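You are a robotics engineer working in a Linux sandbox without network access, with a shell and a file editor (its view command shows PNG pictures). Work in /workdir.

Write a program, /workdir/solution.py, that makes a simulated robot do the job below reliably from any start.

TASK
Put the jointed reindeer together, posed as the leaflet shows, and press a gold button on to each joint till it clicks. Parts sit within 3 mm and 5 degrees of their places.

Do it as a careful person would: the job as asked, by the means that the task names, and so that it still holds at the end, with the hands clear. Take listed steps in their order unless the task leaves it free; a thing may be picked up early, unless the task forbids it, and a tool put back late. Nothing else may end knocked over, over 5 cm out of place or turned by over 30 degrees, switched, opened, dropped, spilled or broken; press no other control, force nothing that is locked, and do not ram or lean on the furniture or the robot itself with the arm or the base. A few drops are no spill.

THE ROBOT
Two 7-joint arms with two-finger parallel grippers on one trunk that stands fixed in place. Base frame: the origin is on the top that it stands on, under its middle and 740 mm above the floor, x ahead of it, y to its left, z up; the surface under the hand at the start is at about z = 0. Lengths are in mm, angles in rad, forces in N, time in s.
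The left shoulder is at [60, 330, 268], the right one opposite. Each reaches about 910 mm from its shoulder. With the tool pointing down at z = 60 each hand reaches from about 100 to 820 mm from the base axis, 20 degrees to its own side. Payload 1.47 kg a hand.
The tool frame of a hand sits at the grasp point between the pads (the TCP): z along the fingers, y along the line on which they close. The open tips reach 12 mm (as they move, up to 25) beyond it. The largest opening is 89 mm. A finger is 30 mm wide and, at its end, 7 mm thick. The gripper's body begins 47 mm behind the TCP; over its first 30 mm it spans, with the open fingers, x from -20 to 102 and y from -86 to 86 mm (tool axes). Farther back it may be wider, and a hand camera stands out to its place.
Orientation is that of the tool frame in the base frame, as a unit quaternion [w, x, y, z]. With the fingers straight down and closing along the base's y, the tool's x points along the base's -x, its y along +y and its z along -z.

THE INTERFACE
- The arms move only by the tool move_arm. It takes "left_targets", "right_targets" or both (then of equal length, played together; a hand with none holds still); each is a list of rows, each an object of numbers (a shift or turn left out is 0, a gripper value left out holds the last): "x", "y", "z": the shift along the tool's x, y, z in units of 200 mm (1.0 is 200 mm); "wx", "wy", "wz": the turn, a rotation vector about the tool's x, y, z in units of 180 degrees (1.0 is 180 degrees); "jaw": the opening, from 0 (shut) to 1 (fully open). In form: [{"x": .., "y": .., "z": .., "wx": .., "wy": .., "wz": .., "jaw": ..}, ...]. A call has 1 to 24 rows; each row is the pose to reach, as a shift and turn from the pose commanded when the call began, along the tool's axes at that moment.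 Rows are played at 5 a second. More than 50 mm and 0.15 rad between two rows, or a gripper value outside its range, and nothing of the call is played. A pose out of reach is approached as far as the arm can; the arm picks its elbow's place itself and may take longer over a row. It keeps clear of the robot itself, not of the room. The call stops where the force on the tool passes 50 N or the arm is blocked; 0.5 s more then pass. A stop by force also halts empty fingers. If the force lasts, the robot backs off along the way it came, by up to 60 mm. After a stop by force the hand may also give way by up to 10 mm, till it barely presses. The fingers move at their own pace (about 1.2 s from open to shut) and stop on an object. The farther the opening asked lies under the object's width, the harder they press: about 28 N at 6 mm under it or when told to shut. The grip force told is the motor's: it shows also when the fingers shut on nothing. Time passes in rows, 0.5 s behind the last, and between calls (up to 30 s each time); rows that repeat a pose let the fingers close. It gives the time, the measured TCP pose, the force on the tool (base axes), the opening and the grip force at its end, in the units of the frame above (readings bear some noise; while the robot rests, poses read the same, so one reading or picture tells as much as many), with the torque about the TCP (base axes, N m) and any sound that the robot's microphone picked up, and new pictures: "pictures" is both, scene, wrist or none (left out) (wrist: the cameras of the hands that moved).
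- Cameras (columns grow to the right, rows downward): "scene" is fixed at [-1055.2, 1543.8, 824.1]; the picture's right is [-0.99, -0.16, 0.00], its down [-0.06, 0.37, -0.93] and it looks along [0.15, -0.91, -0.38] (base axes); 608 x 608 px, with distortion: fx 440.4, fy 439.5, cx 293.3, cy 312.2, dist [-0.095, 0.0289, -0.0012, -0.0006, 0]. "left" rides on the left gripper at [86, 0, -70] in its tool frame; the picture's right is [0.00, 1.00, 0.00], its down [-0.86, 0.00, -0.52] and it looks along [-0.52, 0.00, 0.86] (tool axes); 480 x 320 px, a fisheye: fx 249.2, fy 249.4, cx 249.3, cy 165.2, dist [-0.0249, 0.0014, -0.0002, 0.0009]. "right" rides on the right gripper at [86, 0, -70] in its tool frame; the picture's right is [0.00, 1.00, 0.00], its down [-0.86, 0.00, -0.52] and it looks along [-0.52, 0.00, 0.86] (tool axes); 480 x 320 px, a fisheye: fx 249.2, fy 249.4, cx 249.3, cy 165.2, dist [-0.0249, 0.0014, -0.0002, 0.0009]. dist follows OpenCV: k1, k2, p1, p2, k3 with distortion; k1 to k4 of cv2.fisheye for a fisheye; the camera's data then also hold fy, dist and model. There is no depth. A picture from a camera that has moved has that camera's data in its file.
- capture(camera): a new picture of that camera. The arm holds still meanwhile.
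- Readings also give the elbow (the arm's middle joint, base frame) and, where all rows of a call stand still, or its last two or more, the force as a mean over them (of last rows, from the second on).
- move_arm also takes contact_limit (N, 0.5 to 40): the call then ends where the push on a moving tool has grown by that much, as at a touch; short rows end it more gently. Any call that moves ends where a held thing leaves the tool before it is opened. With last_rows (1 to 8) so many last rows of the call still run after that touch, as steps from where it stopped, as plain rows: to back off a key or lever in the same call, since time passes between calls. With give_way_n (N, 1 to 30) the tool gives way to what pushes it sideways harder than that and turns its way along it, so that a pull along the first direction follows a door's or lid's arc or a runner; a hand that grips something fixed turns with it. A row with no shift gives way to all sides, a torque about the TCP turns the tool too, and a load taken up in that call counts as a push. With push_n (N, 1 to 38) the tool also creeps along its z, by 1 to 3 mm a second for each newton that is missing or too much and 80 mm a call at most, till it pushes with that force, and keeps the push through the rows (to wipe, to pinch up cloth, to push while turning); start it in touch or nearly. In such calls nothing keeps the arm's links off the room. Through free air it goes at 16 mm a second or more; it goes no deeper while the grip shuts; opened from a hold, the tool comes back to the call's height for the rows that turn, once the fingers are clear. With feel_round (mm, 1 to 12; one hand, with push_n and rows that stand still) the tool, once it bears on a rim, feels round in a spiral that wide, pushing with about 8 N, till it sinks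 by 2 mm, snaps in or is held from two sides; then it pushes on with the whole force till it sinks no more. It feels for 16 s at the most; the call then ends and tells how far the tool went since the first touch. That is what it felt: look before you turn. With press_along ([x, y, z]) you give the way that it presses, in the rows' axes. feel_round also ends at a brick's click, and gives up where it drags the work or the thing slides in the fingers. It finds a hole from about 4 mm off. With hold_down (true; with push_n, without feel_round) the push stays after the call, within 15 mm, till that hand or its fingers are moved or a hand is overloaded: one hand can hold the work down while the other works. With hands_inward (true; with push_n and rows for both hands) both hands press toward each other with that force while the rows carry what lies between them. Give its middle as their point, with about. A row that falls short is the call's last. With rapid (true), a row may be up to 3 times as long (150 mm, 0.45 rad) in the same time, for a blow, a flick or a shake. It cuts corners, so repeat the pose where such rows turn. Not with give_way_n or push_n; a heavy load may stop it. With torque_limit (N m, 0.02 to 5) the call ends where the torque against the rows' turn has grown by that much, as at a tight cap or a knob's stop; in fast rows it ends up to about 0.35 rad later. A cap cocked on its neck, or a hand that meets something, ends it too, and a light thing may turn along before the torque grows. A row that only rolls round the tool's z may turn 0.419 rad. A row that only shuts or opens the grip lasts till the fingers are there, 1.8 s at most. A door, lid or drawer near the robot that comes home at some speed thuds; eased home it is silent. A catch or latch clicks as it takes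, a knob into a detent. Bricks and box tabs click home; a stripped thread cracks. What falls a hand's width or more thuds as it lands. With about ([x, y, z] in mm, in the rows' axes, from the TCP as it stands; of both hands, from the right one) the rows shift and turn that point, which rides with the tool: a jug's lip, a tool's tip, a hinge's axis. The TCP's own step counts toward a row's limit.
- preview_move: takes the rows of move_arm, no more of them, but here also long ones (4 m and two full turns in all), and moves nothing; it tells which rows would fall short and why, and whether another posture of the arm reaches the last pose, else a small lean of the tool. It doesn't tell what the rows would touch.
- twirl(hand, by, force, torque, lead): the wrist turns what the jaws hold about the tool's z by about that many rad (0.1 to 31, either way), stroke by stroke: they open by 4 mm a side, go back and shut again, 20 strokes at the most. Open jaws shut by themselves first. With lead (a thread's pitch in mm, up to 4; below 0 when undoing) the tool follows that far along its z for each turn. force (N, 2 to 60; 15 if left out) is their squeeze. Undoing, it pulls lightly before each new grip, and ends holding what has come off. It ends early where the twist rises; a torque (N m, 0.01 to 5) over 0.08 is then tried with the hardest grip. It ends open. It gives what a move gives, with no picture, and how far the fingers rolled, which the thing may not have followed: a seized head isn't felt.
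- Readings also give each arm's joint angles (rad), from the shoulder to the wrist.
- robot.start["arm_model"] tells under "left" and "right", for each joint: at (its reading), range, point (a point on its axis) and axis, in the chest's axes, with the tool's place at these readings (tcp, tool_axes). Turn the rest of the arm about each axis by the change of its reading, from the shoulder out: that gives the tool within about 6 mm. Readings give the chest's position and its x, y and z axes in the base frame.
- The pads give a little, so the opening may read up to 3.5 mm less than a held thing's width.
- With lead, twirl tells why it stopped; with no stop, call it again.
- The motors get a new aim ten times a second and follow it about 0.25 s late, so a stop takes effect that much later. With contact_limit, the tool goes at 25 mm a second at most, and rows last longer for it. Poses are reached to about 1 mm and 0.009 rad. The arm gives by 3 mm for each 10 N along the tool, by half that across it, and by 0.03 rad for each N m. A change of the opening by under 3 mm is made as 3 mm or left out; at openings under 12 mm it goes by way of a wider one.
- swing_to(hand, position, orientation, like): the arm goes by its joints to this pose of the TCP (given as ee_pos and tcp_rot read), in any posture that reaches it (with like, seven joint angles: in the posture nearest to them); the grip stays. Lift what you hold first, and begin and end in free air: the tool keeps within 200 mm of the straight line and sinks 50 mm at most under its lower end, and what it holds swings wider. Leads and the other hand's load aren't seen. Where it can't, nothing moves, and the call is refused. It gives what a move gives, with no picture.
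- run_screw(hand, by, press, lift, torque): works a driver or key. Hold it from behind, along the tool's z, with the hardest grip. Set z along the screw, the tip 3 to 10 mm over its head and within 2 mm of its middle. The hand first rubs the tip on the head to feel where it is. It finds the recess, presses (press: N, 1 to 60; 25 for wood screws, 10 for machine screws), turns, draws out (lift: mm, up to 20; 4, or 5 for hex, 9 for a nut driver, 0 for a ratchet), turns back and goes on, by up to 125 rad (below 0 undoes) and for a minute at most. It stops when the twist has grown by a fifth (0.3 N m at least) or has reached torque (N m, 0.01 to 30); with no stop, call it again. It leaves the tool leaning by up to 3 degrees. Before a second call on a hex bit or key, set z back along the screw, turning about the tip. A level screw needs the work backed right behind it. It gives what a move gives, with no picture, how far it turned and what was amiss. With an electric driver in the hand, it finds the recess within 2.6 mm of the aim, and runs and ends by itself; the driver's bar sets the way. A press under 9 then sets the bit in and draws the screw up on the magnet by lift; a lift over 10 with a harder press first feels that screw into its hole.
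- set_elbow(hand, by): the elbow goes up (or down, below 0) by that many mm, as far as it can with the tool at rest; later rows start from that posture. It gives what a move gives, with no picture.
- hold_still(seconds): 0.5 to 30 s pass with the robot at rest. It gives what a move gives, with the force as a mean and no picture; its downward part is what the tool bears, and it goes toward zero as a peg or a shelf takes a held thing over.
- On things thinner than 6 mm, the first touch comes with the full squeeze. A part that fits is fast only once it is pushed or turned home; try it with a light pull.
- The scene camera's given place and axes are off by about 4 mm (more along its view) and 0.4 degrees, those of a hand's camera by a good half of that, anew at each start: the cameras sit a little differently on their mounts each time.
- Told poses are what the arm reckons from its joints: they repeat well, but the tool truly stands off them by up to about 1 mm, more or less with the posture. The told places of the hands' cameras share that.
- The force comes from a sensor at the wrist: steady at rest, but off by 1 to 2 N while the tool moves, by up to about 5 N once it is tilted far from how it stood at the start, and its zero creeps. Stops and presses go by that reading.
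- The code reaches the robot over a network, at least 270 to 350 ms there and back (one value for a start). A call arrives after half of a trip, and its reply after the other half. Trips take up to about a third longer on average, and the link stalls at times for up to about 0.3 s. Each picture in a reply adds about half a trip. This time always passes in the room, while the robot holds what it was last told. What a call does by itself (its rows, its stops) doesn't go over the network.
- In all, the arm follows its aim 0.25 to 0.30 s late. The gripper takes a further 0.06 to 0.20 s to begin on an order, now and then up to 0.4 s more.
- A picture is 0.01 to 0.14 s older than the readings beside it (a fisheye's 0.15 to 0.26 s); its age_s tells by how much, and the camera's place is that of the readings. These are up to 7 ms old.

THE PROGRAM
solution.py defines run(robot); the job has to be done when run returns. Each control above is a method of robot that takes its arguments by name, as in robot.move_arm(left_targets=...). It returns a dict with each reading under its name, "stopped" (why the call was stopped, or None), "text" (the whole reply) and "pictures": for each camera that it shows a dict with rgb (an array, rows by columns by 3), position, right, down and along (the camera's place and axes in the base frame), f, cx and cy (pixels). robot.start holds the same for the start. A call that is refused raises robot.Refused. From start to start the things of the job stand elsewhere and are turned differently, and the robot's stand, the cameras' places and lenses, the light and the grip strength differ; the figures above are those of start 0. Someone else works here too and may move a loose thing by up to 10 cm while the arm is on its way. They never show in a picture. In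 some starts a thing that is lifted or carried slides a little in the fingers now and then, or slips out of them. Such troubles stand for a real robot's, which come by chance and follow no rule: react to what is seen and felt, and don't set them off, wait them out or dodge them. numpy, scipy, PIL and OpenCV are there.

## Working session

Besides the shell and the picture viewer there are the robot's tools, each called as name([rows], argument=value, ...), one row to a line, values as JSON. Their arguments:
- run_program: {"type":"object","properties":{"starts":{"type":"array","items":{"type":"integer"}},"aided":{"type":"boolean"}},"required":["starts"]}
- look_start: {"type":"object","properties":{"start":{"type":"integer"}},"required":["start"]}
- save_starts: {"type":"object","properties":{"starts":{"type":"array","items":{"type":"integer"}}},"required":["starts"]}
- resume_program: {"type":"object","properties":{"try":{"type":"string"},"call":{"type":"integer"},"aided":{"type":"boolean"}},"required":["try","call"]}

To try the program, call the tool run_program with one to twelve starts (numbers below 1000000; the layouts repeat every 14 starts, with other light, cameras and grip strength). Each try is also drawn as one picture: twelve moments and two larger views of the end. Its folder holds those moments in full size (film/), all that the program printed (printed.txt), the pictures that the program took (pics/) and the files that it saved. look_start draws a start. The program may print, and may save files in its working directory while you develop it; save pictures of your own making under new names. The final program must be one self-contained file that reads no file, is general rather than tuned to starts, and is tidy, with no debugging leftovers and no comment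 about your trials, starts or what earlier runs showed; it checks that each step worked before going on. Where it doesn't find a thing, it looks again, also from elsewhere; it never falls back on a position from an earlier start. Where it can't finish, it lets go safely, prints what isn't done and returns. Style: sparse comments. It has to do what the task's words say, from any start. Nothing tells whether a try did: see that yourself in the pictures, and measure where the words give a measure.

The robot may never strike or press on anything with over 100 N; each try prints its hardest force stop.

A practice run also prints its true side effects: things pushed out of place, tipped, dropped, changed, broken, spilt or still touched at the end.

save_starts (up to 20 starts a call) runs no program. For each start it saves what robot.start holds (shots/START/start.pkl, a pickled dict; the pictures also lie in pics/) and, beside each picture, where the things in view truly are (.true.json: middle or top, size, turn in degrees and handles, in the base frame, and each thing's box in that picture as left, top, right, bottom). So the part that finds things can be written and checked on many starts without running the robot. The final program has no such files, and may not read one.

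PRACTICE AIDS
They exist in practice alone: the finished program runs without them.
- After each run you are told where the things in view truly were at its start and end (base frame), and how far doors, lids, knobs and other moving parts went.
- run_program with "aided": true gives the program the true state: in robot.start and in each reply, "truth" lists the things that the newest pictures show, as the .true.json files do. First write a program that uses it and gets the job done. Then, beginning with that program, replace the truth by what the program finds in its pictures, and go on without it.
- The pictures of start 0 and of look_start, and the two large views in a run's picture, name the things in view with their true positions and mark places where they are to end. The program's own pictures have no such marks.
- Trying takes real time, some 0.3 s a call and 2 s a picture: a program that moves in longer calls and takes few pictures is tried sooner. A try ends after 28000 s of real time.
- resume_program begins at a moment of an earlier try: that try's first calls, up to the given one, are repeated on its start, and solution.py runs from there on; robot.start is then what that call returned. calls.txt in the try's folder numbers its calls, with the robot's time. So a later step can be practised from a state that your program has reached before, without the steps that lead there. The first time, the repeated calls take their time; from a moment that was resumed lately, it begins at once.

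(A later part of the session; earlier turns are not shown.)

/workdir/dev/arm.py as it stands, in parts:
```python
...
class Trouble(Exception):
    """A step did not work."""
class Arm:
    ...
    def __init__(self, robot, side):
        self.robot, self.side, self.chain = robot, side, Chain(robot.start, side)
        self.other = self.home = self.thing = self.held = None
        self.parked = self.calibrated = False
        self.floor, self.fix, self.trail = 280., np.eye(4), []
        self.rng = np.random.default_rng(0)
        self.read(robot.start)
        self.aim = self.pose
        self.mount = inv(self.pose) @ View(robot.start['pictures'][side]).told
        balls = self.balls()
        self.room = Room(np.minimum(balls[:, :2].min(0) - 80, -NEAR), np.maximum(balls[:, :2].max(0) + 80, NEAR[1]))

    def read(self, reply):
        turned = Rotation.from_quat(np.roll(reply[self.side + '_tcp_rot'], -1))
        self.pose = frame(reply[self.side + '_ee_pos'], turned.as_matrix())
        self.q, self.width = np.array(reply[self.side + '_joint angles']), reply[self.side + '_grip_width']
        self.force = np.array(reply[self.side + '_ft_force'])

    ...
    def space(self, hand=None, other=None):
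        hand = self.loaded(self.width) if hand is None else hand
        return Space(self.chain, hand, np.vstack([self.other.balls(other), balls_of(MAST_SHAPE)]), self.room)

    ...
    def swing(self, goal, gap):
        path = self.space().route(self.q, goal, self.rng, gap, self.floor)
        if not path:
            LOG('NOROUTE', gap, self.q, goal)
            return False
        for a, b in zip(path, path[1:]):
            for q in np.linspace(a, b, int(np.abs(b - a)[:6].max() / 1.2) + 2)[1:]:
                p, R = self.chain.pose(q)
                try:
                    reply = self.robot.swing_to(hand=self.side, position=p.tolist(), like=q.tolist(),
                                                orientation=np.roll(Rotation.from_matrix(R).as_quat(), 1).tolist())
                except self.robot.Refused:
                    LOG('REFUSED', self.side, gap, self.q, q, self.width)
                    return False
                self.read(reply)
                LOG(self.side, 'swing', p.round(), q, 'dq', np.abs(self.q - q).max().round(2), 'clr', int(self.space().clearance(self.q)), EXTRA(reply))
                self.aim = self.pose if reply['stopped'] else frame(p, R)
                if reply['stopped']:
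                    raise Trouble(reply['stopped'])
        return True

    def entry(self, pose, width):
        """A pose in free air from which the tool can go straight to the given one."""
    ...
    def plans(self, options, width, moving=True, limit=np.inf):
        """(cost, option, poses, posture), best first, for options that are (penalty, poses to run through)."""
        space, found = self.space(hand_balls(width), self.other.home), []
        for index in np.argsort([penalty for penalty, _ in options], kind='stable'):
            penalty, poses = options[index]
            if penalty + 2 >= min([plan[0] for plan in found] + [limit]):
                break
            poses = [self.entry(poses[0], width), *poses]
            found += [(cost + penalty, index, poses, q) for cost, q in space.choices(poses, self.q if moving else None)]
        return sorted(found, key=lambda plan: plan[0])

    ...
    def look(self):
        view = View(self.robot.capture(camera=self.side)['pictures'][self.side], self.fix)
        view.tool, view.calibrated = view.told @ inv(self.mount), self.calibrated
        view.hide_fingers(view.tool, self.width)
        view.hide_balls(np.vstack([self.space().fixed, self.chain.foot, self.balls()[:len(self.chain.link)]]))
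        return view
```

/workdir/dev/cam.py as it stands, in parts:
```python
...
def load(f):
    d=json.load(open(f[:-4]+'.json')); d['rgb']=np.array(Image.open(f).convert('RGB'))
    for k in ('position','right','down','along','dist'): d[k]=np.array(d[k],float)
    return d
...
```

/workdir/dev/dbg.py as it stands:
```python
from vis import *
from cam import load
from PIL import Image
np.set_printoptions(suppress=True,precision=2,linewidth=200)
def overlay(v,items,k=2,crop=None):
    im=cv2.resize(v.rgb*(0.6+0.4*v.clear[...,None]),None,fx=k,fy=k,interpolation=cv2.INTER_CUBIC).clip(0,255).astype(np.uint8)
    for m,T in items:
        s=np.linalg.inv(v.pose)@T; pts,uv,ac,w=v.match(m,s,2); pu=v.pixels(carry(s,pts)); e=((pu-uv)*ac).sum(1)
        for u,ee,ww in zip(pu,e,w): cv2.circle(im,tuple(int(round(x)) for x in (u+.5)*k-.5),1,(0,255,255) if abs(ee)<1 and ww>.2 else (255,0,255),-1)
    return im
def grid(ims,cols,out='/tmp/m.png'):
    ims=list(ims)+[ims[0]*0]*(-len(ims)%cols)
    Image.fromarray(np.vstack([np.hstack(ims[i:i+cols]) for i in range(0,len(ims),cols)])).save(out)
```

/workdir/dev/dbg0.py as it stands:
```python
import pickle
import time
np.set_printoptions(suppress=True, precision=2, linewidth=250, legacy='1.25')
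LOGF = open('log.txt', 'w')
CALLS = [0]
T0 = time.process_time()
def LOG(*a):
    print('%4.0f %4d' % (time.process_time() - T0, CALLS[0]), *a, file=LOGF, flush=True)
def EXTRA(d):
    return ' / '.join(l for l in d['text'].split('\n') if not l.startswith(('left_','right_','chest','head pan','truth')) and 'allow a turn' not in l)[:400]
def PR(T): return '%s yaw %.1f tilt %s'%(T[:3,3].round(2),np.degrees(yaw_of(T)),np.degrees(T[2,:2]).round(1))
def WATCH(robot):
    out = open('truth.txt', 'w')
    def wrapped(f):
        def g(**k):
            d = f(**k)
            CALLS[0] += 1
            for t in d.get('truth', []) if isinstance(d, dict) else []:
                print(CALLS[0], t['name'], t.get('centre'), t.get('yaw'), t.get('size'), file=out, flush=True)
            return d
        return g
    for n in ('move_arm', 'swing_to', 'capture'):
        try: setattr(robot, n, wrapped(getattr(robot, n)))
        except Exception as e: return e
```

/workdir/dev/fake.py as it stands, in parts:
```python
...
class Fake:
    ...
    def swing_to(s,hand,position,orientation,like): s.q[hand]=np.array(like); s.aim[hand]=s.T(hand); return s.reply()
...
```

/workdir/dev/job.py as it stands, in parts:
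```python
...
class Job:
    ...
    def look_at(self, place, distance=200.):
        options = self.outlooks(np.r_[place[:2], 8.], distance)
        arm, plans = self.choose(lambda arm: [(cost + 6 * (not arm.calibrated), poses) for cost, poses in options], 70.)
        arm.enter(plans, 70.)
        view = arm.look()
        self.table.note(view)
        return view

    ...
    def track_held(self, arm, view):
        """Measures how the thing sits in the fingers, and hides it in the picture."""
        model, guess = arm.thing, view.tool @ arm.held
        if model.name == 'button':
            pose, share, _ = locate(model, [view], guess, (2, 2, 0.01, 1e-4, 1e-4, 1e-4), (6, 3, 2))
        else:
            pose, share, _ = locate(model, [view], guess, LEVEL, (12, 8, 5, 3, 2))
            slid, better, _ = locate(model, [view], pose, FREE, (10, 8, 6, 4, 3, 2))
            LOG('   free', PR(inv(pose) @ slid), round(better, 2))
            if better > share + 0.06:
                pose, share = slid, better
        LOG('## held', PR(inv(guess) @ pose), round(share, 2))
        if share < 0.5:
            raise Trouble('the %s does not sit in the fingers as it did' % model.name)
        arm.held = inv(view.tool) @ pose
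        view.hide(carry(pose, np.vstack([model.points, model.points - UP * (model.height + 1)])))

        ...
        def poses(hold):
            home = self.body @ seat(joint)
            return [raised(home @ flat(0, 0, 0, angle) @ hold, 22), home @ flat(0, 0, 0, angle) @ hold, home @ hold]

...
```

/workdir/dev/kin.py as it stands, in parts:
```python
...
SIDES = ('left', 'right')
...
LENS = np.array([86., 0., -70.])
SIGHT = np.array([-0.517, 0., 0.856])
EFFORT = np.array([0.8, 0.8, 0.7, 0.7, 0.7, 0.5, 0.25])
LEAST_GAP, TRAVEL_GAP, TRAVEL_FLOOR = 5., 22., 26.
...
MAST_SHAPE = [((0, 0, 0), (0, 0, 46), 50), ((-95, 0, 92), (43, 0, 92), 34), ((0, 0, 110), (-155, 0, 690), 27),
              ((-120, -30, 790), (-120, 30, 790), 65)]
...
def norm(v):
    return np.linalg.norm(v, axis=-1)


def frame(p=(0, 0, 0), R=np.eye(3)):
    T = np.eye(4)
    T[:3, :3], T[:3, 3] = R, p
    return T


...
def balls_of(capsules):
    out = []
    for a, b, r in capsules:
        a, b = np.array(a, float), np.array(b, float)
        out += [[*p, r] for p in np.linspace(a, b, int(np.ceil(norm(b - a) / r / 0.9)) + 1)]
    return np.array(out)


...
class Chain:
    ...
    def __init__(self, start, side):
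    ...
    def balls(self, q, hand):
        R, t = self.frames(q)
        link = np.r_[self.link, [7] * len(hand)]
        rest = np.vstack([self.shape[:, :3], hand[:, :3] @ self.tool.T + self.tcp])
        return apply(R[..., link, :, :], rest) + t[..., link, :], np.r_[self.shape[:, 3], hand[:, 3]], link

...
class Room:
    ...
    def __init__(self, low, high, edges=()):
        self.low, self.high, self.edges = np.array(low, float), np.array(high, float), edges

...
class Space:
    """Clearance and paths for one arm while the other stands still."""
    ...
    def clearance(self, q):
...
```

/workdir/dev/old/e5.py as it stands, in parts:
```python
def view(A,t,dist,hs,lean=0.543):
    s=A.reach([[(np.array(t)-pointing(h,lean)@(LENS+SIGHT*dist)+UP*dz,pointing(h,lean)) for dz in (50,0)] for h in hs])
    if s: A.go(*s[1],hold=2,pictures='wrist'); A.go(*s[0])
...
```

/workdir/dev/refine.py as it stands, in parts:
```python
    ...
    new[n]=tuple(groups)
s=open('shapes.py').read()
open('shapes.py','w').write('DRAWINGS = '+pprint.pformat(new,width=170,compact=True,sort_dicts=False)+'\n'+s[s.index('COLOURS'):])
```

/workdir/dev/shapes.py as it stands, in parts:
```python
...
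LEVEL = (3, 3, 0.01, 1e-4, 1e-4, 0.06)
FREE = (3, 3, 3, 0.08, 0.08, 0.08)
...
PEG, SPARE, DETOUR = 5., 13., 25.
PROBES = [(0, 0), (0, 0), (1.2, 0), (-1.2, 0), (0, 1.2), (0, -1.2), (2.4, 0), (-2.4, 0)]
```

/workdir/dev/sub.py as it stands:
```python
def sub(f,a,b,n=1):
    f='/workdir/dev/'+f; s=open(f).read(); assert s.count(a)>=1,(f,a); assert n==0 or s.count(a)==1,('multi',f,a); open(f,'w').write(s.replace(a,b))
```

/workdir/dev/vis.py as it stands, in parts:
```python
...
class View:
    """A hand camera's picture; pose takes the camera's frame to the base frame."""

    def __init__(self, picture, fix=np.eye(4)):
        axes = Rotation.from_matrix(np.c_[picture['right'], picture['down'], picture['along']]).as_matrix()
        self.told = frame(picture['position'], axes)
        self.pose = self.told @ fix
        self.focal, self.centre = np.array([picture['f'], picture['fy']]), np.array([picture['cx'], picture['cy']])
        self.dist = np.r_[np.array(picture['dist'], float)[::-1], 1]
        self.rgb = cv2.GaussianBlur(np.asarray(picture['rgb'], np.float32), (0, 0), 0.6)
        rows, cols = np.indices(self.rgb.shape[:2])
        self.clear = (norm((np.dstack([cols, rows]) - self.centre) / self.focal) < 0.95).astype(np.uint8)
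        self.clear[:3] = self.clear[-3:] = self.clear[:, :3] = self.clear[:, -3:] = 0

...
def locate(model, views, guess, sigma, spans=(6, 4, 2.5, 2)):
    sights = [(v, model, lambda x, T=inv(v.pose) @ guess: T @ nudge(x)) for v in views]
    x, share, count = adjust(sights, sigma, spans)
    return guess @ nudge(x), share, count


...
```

resume_program(try="013_start3", call=73)

```text
start 3: the program ran to its end; ended at 264 s after 74 calls; force stops 0; side effects: rd hind1 is still touched; picture: runs/015_start3/film.png
truly, at the start (base frame, mm): reindeer body middle [192.0, -386.0, 7.0], turned -108.0 degrees; reindeer hind leg middle [140.0, -57.0, 14.0], turned -73.0 degrees; reindeer hind leg middle [173.0, -166.0, 14.0], turned -73.0 degrees; reindeer foreleg middle [156.0, -113.0, 14.0], turned -73.0 degrees; reindeer foreleg middle [190.0, -222.0, 14.0], turned -73.0 degrees; reindeer tail middle [209.0, -583.0, 14.0], turned -69.0 degrees; reindeer head middle [258.0, -668.0, 14.0], turned -69.0 degrees; snap button middle [96.0, -607.0, 5.0], turned -118.0 degrees; snap button middle [-3.0, -226.0, 5.0], turned -112.0 degrees; snap button middle [105.0, -661.0, 5.0], turned -124.0 degrees; snap button middle [-7.0, -132.0, 5.0], turned -104.0 degrees; snap button middle [9.0, -523.0, 5.0], turned -127.0 degrees; snap button middle [8.0, -88.0, 5.0], turned -98.0 degrees; ribbed rest middle [240.0, -631.0, 6.0], turned 21.0 degrees; leaflet middle [513.0, -429.0, 131.0], turned -93.0 degrees; ribbed rest middle [164.0, -139.0, 6.0], turned 17.0 degrees
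truly, at the end (base frame, mm): reindeer body middle [279.0, -403.0, 7.0], turned -112.0 degrees; reindeer hind leg middle [140.0, -57.0, 14.0], turned -73.0 degrees; reindeer hind leg middle [258.0, -318.0, 14.0], turned -129.0 degrees; reindeer foreleg middle [156.0, -113.0, 14.0], turned -73.0 degrees; reindeer foreleg middle [190.0, -222.0, 14.0], turned -73.0 degrees; ribbed rest middle [164.0, -139.0, 6.0], turned 17.0 degrees; leaflet middle [513.0, -429.0, 131.0], turned -93.0 degrees; ribbed rest middle [240.0, -631.0, 6.0], turned 21.0 degrees; gift tag bundle middle [237.0, 375.0, 11.0], turned -86.0 degrees; red mailer right lid wing middle [253.0, 494.0, 1.0], turned to 0.0 degrees (shut 90.0, open 0.0); red mailer right back ear middle [172.0, 483.0, 1.0], turned to 0.0 degrees (shut 90.0, open 0.0); red mailer right inner wall middle [95.0, 425.0, 1.0], turned to 0.0 degrees (shut 90.0, open 0.0); red mailer right outer wall middle [95.0, 479.0, 1.0], turned to -0.0 degrees (shut 90.0, open 0.0); red mailer tuck flap middle [325.0, 590.0, 1.0], turned to -0.0 degrees (shut 90.0, open 0.0); leaflet middle [516.0, 590.0, 131.0], turned -90.0 degrees; red mailer lid middle [251.0, 590.0, 1.0], turned to -0.0 degrees (shut 90.0, open 0.0)
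truly, parts that move: red mailer right lid wing turns from 90 (shut) to 0 (open) degrees: 0 at the start, 0 to 0 on the way, 0 at the end; red mailer right back ear turns from 90 (shut) to 0 (open) degrees: 0 at the start, 0 to 0 on the way, 0 at the end; red mailer right inner wall turns from 90 (shut) to 0 (open) degrees: 0 at the start, 0 to 0 on the way, 0 at the end; red mailer right outer wall turns from 90 (shut) to 0 (open) degrees: -0 at the start, -0 to -0 on the way, -0 at the end; red mailer tuck flap turns from 90 (shut) to 0 (open) degrees: -0 at the start, -0 to -0 on the way, -0 at the end; red mailer lid turns from 90 (shut) to 0 (open) degrees: -0 at the start, -0 to -0 on the way, -0 at the end
```

```bash
cd /workdir/runs; grep "##" $(ls -d 01[4-9]* | tail -1)/log.txt | cut -c10-200
```

```text
 ## see part [ 275.21 -341.94   22.55] yaw -130.3 tilt [0.2 0.3] pegL [ 272.97 -342.1     8.  ] pegF [ 272.89 -342.21    8.35] hole-pegF [ 2.32  0.28 14.19]
 ## orbit [0.39 0.31 5.07] [-0.2  0.4  0. ] time: 158.7
 ## RESULT orbit [0. 0.] [0.59 0.21 0.57] [0.1 0.2 0.4]
 ## see part [ 274.7  -342.59    9.79] yaw -130.2 tilt [0.3 0.4] pegL [ 274.42 -342.66    8.  ] pegF [ 274.36 -342.74    8.17] hole-pegF [0.34 0.15 1.62]
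 ## see part [ 274.75 -342.73   21.8 ] yaw -130.2 tilt [0.1 0.4] pegL [ 274.38 -342.62    8.  ] pegF [ 274.3  -342.72    8.3 ] hole-pegF [ 0.45 -0.01 13.5 ]
 ## orbit [ 0.31 -0.38  8.58] [-0.4  0.4  1. ] time: 167.5 / stopped in row 11 (right hand): the 
 ## RESULT orbit [1. 0.] [ 0.31 -0.38  8.58] [-0.4  0.4  1. ]
 ## see part [ 276.84 -343.68   17.53] yaw -130.2 tilt [0.2 0.5] pegL [ 274.76 -342.65    8.  ] pegF [ 274.69 -342.73    8.26] hole-pegF [ 2.15 -0.95  9.27]
 ## see part [ 277.18 -342.45   20.83] yaw -130.1 tilt [0.3 0.5] pegL [ 274.79 -342.57    8.  ] pegF [ 274.75 -342.62    8.16] hole-pegF [ 2.43  0.17 12.67]
 ## orbit [0.77 0.46 8.74] [-0.7  0.5  1.3] time: 174.4 / stopped in row 12 (right hand): the 
 ## RESULT orbit [0. 1.] [0.77 0.46 8.74] [-0.7  0.5  1.3]
 ## see part [ 276.92 -341.74   17.33] yaw -130.1 tilt [0.2 0.7] pegL [ 275.39 -342.89    8.  ] pegF [ 275.35 -342.94    8.16] hole-pegF [1.58 1.2  9.18]
 ## see part [ 276.89 -340.83   20.45] yaw -130.1 tilt [0.2 0.7] pegL [ 275.42 -342.82    8.  ] pegF [ 275.38 -342.87    8.14] hole-pegF [ 1.51  2.03 12.32]
 ## orbit [0.57 1.06 4.3 ] [ 0.1 -0.5  0.6] time: 183.8
 ## RESULT orbit [-1.  0.] [ 0.77  1.36 -0.6 ] [ 0.1  0.3 -0.2]
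 ## see part [ 276.4  -342.15    8.17] yaw -130.0 tilt [0.2 0.7] pegL [ 277.12 -342.15    8.01] pegF [ 277.06 -342.21    8.15] hole-pegF [-0.66  0.06  0.02]
 ## see part [ 276.42 -342.36   21.02] yaw -130.0 tilt [0.2 0.7] pegL [ 276.84 -342.24    8.  ] pegF [ 276.85 -342.21    7.9 ] hole-pegF [-0.42 -0.14 13.12]
 ## orbit [1.31 1.14 3.78] [0.3 0.  0.2] time: 195.2
 ## RESULT orbit [-0. -1.] [ 1.31  0.74 -0.02] [-0.5  0.5  1.6]
 ## see part [ 279.57 -343.      8.23] yaw -130.1 tilt [0.  0.6] pegL [ 279.25 -342.6     8.01] pegF [ 279.2  -342.66    8.14] hole-pegF [ 0.38 -0.34  0.09]
 ## see part [ 278.88 -343.16   20.19] yaw -130.1 tilt [0.  0.5] pegL [ 279.12 -342.76    8.01] pegF [ 279.11 -342.76    7.99] hole-pegF [-0.23 -0.4  12.2 ]
 ## orbit [1.13 1.29 6.09] [-1.5  0.3  4.8] time: 206.4 / stopped in row 23 (right hand): the 
 ## RESULT orbit [1.2 1.2] [1.13 1.29 6.09] [-1.5  0.3  4.8]
 ## see part [ 282.21 -339.13   14.84] yaw -124.7 tilt [-0.4 -0.5] pegL [ 280.79 -344.12    8.01] pegF [ 280.69 -344.25    8.4 ] hole-pegF [1.52 5.12 6.44]
 ## see part [ 281.6  -338.46   19.78] yaw -124.5 tilt [-0.8 -0.7] pegL [ 280.83 -344.01    8.01] pegF [ 280.8  -344.04    8.12] hole-pegF [ 0.8   5.58 11.67]
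 ## orbit [0.96 2.17 5.66] [-0.1  0.   0.5] time: 214.7 / stopped in row 17 (right hand): the 
 ## RESULT orbit [-1.2  1.2] [0.96 2.17 5.66] [-0.1  0.   0.5]
 ## see part [ 281.75 -341.23   14.08] yaw -124.6 tilt [-1.3 -1. ] pegL [ 282.21 -343.27    8.01] pegF [ 282.14 -343.35    8.25] hole-pegF [-0.39  2.11  5.83]
 ## see part [ 281.34 -340.61   20.73] yaw -124.5 tilt [-1.4 -1. ] pegL [ 282.19 -343.41    8.01] pegF [ 282.13 -343.47    8.22] hole-pegF [-0.79  2.87 12.51]
 ## orbit [0.24 3.03 4.3 ] [ 0.2 -0.2  1.6] time: 224.2
 ## RESULT orbit [-1.2 -1.2] [0.34 2.13 0.1 ] [0.  0.  0.9]
 ## see part [ 283.43 -344.1     8.6 ] yaw -129.4 tilt [0.3 3.2] pegL [ 284.19 -344.1     8.01] pegF [ 284.14 -344.15    8.14] hole-pegF [-0.71  0.05  0.45]
 ## see part [ 283.55 -343.59   21.38] yaw -129.6 tilt [0.5 3.4] pegL [ 283.84 -344.33    8.01] pegF [ 283.8  -344.37    8.17] hole-pegF [-0.25  0.78 13.21]
 ## orbit [0.63 2.46 8.49] [-1.3  0.1  3.7] time: 233.1 / stopped in row 11 (right hand): the 
 ## RESULT orbit [ 1.2 -1.2] [0.63 2.46 8.49] [-1.3  0.1  3.7]
 ## see part [ 286.92 -343.76   17.25] yaw -129.7 tilt [0.6 3.7] pegL [ 284.77 -345.03    8.01] pegF [ 284.72 -345.08    8.18] hole-pegF [2.2  1.32 9.07]
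 ## see part [ 287.7  -343.59   20.93] yaw -129.7 tilt [0.7 3.6] pegL [ 285.09 -344.87    8.01] pegF [ 285.01 -344.95    8.31] hole-pegF [ 2.69  1.36 12.63]
 ## RESULT straight [0. 0.] [1.35 2.94 6.91] [-0.9  0.1  1.9]
 ## see part [ 287.44 -341.13   16.01] yaw -129.1 tilt [1.8 7.5] pegL [ 285.27 -344.94    8.01] pegF [ 285.2  -345.02    8.27] hole-pegF [2.24 3.88 7.74]
 ## see part [ 287.65 -341.65   22.46] yaw -129.2 tilt [2.  7.7] pegL [ 285.29 -345.16    8.01] pegF [ 285.26 -345.19    8.13] hole-pegF [ 2.39  3.54 14.33]
 ## RESULT straight [1. 0.] [1.44 3.02 8.22] [-0.9  0.6  1.8]
 ## see part [ 289.3  -342.86   17.18] yaw -129.3 tilt [1.9 8.1] pegL [ 285.66 -345.07    8.01] pegF [ 285.62 -345.09    8.12] hole-pegF [3.68 2.24 9.07]
 ## see part [ 289.21 -342.95   22.21] yaw -129.3 tilt [1.8 8.2] pegL [ 285.5  -344.96    8.01] pegF [ 285.43 -345.05    8.32] hole-pegF [ 3.78  2.1  13.89]
 ## RESULT straight [0. 1.] [1.35 3.09 8.68] [-0.3  0.4  1.4]
 ## see part [ 288.1  -341.63   17.4 ] yaw -129.3 tilt [1.9 8.2] pegL [ 285.62 -345.12    8.02] pegF [ 285.56 -345.18    8.22] hole-pegF [2.54 3.55 9.18]
 ## see part [ 287.97 -341.71   21.58] yaw -129.3 tilt [1.9 8.2] pegL [ 285.56 -345.05    8.02] pegF [ 285.5  -345.12    8.27] hole-pegF [ 2.48  3.41 13.31]
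 ## RESULT straight [-1.  0.] [1.2  2.68 9.  ] [-0.5 -0.2  1.5]
 ## see part [ 286.71 -343.     17.41] yaw -129.3 tilt [1.9 8.2] pegL [ 285.49 -345.2     8.02] pegF [ 285.46 -345.22    8.07] hole-pegF [1.25 2.22 9.34]
 ## see part [ 286.85 -343.14   21.2 ] yaw -129.3 tilt [1.8 8.1] pegL [ 285.73 -345.33    8.02] pegF [ 285.65 -345.43    8.36] hole-pegF [ 1.2   2.29 12.84]
 ## RESULT straight [-0. -1.] [1.26 2.98 9.32] [-0.9  0.   1.6]
 ## see part [ 288.14 -343.83   17.67] yaw -129.3 tilt [1.8 8.3] pegL [ 285.99 -345.13    8.02] pegF [ 285.96 -345.16    8.11] hole-pegF [2.18 1.33 9.56]
```

```bash
cd /workdir/dev; python3 - <<'EOF'
from dbg import *
import pickle
for k in (3,10,5,6,7,4):
    s=pickle.load(open('/workdir/shots/%d/start.pkl'%k,'rb'))
    for a in SIDES:
        T=frame(s[a+'_ee_pos'],Rotation.from_quat(np.roll(s[a+'_tcp_rot'],-1)).as_matrix()); M=inv(T)@View(s['pictures'][a]).told
        print(k,a,M[:3,3],(M[:3,2]*1000).round(1),(M[:3,0]*1000).round(1),s[a+'_ee_pos'],s[a+'_tcp_rot'])
        if k==3 and a=='right': M3=M
for f in ('090','093','099'):
    v=View(load('/workdir/runs/013_start3/pics/%s_right.png'%f)); print((v.told@inv(M3))[:3,3], (v.told@inv(frame(LENS,M3[:3,:3])))[:3,3])
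print('true: 177.2 -164.6 60.0 | 246.6 -316.8 44.3 | 245.4 -316.7 42.3')
print(open('/workdir/runs/013_start3/pics/093_right.json').read())
EOF
```

```text
3 left [ 85.3   -0.94 -70.4 ] [-517.1    0.4  855.9] [  -1.2 1000.    -1.2] [453.8, -91.7, 241.1] [0.0, 0.0, 1.0, -0.001]
3 right [ 85.    -0.03 -69.4 ] [-516.6    0.7  856.2] [   0.5 1000.    -0.5] [68.5, -730.8, 322.2] [0.0, 0.001, 1.0, 0.001]
10 left [ 86.3   0.  -70.5] [-517.     2.1  856. ] [   0.9 1000.    -1.9] [354.0, 167.4, 337.6] [0.0, 0.0, 1.0, 0.0]
10 right [ 85.9  -0.8 -69.9] [-517.     2.3  856. ] [   0.8 1000.    -2.3] [427.1, -178.0, 267.1] [0.0, 0.0, 1.0, 0.0]
5 left [ 84.6    0.13 -70.8 ] [-518.5    0.5  855.1] [   0.2 1000.    -0.4] [381.0, 262.0, 342.4] [0.0, 0.001, 1.0, 0.0]
5 right [ 85.06   0.76 -69.57] [-517.3    1.3  855.8] [   0.7 1000.    -1. ] [449.3, -111.5, 261.8] [0.001, 0.0, 1.0, -0.001]
6 left [ 84.5   -0.29 -70.4 ] [-515.    -2.3  857.2] [  -2.1 1000.     1.4] [347.0, 180.7, 328.6] [0.0, 0.001, 1.0, 0.002]
6 right [ 85.1   0.8 -69.4] [-516.3   -1.5  856.4] [  -2.7 1000.     0.2] [368.2, -134.0, 339.2] [0.0, 0.0, 1.0, 0.0]
7 left [ 85.3   -0.77 -70.8 ] [-518.3    0.4  855.2] [   1.8 1000.     0.6] [385.0, -71.1, 339.1] [0.0, 0.001, 1.0, 0.0]
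7 right [ 84.6  -0.2 -69.6] [-518.4   -0.5  855.1] [   1.6 1000.     1.5] [68.4, -730.6, 281.3] [0.0, 0.0, 1.0, 0.0]
4 left [ 86.4   0.6 -70.8] [-516.1   -0.6  856.5] [  -0.3 1000.     0.5] [462.2, -27.5, 321.4] [0.0, 0.0, 1.0, 0.0]
4 right [ 86.3  -0.1 -69.7] [-516.4   -0.4  856.3] [   0.  1000.     0.4] [68.0, -730.4, 236.5] [0.0, 0.0, 1.0, 0.0]
[ 178.44 -164.45   60.06] [ 177.44 -164.43   59.46]
[ 247.91 -317.15   44.73] [ 247.33 -316.34   44.13]
[ 246.68 -317.02   42.65] [ 246.11 -316.21   42.05]
true: 177.2 -164.6 60.0 | 246.6 -316.8 44.3 | 245.4 -316.7 42.3
{"position": [299.4, -384.3, 114.6], "right": [-0.794, -0.6079, 0.0016], "down": [-0.5217, 0.6826, 0.5119], "along": [-0.3122, 0.4056, -0.8591], "f": 249.2, "cx": 249.3, "cy": 165.2, "fy": 249.4, "dist": [-0.0249, 0.0014, -0.0002, 0.0009], "model": "fisheye", "age_s": 0.207}
```

```bash
cd /workdir/dev; pkill -f sim.py; python3 - <<'EOF'
from sub import sub
sub('kin.py',"EFFORT = ","MOUNT = Rotation.from_matrix(np.c_[[0, 1, 0], np.cross(SIGHT, [0, 1, 0]), SIGHT]).as_matrix()\nEFFORT = ")
sub('vis.py','''    def __init__(self, picture, fix=np.eye(4)):
        axes = Rotation.from_matrix(np.c_[picture['right'], picture['down'], picture['along']]).as_matrix()
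        self.told = frame(picture['position'], axes)
        self.pose = self.told @ fix
''','''    def __init__(self, picture, tcp, fix):
        axes = Rotation.from_matrix(np.c_[picture['right'], picture['down'], picture['along']]).as_matrix()
        self.tool = frame(tcp, axes @ MOUNT.T)
        self.pose = self.tool @ frame(LENS, MOUNT) @ fix
''')
sub('arm.py',"""        self.mount = inv(self.pose) @ View(robot.start['pictures'][side]).told
""","")
sub('arm.py',"""[self.side], self.fix)
        view.tool, view.calibrated = view.told @ inv(self.mount), self.calibrated
""","""[self.side], self.pose[:3, 3], self.fix)
        view.calibrated = self.calibrated
""")
sub('arm.py',"""        return view""","""        LOG(KEEP(view))
        return view""")
sub('arm.py',"""        for a, b in zip(path, path[1:]):
            for q in np.linspace(a, b, int(np.abs(b - a)[:6].max() / 1.2) + 2)[1:]:
                p, R = self.chain.pose(q)
                try:
                    reply = self.robot.swing_to(hand=self.side, position=p.tolist(), like=q.tolist(),
                                                orientation=np.roll(Rotation.from_matrix(R).as_quat(), 1).tolist())
                except self.robot.Refused:
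                    LOG('REFUSED', self.side, gap, self.q, q, self.width)
                    return False
                self.read(reply)
                LOG(self.side, 'swing', p.round(), q, 'dq', np.abs(self.q - q).max().round(2), 'clr', int(self.space().clearance(self.q)), EXTRA(reply))
                self.aim = self.pose if reply['stopped'] else frame(p, R)
                if reply['stopped']:
                    raise Trouble(reply['stopped'])
        return True
""","""        ahead = [q for a, b in zip(path, path[1:]) for q in np.linspace(a, b, int(np.abs(b - a)[:6].max()) + 2)[1:]]
        while ahead:
            q = ahead.pop(0)
            p, R = self.chain.pose(q)
            try:
                reply = self.robot.swing_to(hand=self.side, position=p.tolist(), like=q.tolist(),
                                            orientation=np.roll(Rotation.from_matrix(R).as_quat(), 1).tolist())
            except self.robot.Refused:
                LOG('REFUSED', self.side, gap, self.q, q, self.width)
                if np.abs(q - self.q).max() < 0.25:
                    self.barred.append(p)
                    return False
                ahead[:0] = (self.q + q) / 2, q
                continue
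            self.read(reply)
            LOG(self.side, 'swing', p.round(), q, 'dq', np.abs(self.q - q).max().round(2), 'clr', int(self.space().clearance(self.q)), EXTRA(reply))
            self.aim = self.pose if reply['stopped'] else frame(p, R)
            if reply['stopped']:
                raise Trouble(reply['stopped'])
            if np.abs(q - self.q).max() > 0.35:
                return False
        return True
""")
sub('arm.py',"self.floor, self.fix, self.trail = 280., np.eye(4), []","self.floor, self.fix, self.trail, self.barred = 280., np.eye(4), [], []")
sub('arm.py',"""            poses = [self.entry(poses[0], width), *poses]
""","""            poses = [self.entry(poses[0], width), *poses]
            penalty += 3 * sum(norm(place - poses[0][:3, 3]) < 50 for place in self.barred)
""")
sub('arm.py',"""        return Space(self.chain, hand, np.vstack([self.other.balls(other), balls_of(MAST_SHAPE)]), self.room)""",
"""        fixed = self.other.balls(other)
        fixed[:, 3] += 20 * (fixed[:, 2] > 200)
        return Space(self.chain, hand, np.vstack([fixed, balls_of(MAST_SHAPE)]), self.room)""")
sub('job.py',"""            pose, share, _ = locate(model, [view], guess, LEVEL, (12, 8, 5, 3, 2))
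            slid, better, _ = locate(model, [view], pose, FREE, (10, 8, 6, 4, 3, 2))
            LOG('   free', PR(inv(pose) @ slid), round(better, 2))
            if better > share + 0.06:
                pose, share = slid, better
""","""            pose, share, _ = locate(model, [view], guess, LEVEL, (12, 8, 5, 3, 2))
            pose, share, _ = locate(model, [view], pose, *((HELD, (3, 2)) if share > 0.85 else (FREE, (10, 8, 6, 4, 3, 2))))
""")
sub('shapes.py',"FREE = ","HELD = (3, 3, 0.5, 0.02, 0.02, 0.05)\nFREE = ")
sub('shapes.py',"PROBES = [(0, 0), (0, 0), (1.2, 0), (-1.2, 0), (0, 1.2), (0, -1.2), (2.4, 0), (-2.4, 0)]","PROBES = [(0, 0)] * 3 + [(r * x, r * y) for r in (0.8, 1.6) for x, y in ((1, 0), (-1, 0), (0, 1), (0, -1))]")
EOF
cat >> dbg0.py <<'EOF'
def KEEP(view):
    with open('views.pkl', 'ab') as f:
        d = dict(view.__dict__, n=CALLS[0]); d['rgb'] = cv2.imencode('.png', view.rgb.round().astype(np.uint8))[1]; d['clear'] = cv2.imencode('.png', view.clear)[1]
        pickle.dump(d, f)
    return 'look'
EOF
cat >> dbg.py <<'EOF'
import pickle
def views(folder):
    out={}
    with open(folder+'/views.pkl','rb') as f:
        while True:
            try: d=pickle.load(f)
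            except EOFError: return out
            v=View.__new__(View); v.__dict__.update(d); v.rgb=cv2.imdecode(d['rgb'],1).astype(np.float32); v.clear=cv2.imdecode(d['clear'],0); out[d['n']]=v
EOF
bash two.sh "4 5" "6 9"; cd /tmp/fake;  for k in 4 5 6 9; do echo == $k; tail -n +2 $k/sim.txt | awk '{printf "%s ",$NF}'; echo; grep "##" $k/log.txt | grep -B2 -m1 TROUBLE; done
```

```text
      1 --- seed 4
      8 Trying again: out of reach
      1 Not done: button on the hind leg, button on the hind leg, button on the foreleg, button on the foreleg, button on the head
      1     calls 335 snaps 2 cpu 74
      1 --- seed 5
      7 Trying again: the button is not where it was
      1 The reindeer is finished.
      1     calls 668 snaps 12 cpu 161
      1 --- seed 6
      1 Trying again: the arm fell short
      1 The reindeer is finished.
      1     calls 542 snaps 12 cpu 78
      1 --- seed 9
      8 Trying again: the button is not where it was
      1 Not done: button on the hind leg, button on the hind leg, button on the foreleg, button on the foreleg, button on the tail, button on the head
      1     calls 379 snaps 0 cpu 97
== 4
28.69 0.10 0.12 0.06 0.24 0.07 0.10 0.10 
  51  253 ## measure 5 [0.1  0.08 0.01] yaw -0.0 tilt [ 0.1 -0.4] 0.94
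  52  256 ## found button 0.95 [ 19.96 -73.02   8.3 ] yaw 0.0 tilt [-0.  0.]
  52  256 ## TROUBLE out of reach
== 5
28.69 0.07 0.04 0.05 0.05 0.32 0.50 0.08 0.07 0.09 0.15 0.06 151.06 0.12 
  77  444 ## found button 0.94 [ 37.03 248.07   8.3 ] yaw 0.0 tilt [-0. -0.]
  79  452 ## pick button [-0.12 -0.07 -0.  ] yaw 0.0 tilt [0. 0.] 1.0 [-1.74 -3.02 21.41] yaw -120.0 tilt [-23.4   0. ]
  79  452 ## TROUBLE the button is not where it was
== 6
0.08 0.05 0.05 0.03 0.05 0.03 0.12 192.76 80.47 0.11 0.04 158.05 0.06 120.10 0.06 0.08 
  52  297 ## found button 0.96 [ 23.91 147.97   8.3 ] yaw 0.0 tilt [ 0. -0.]
  53  306 ## pick button [ 0.08  0.08 -0.  ] yaw 0.0 tilt [-0. -0.] 1.0 [ 0.    0.   19.16] yaw 105.0 tilt [0. 0.]
  53  311 ## TROUBLE the arm fell short
== 9
28.69 0.32 0.04 0.03 0.05 0.17 0.08 
  50  235 ## found button 0.96 [  97.26 -247.3     8.3 ] yaw 0.0 tilt [0. 0.]
  55  246 ## pick button [-0.51 -0.08 -0.  ] yaw 0.0 tilt [ 0. -0.] 1.0 [ 1.74  3.02 21.41] yaw 60.0 tilt [-23.4   0. ]
  55  246 ## TROUBLE the button is not where it was
```

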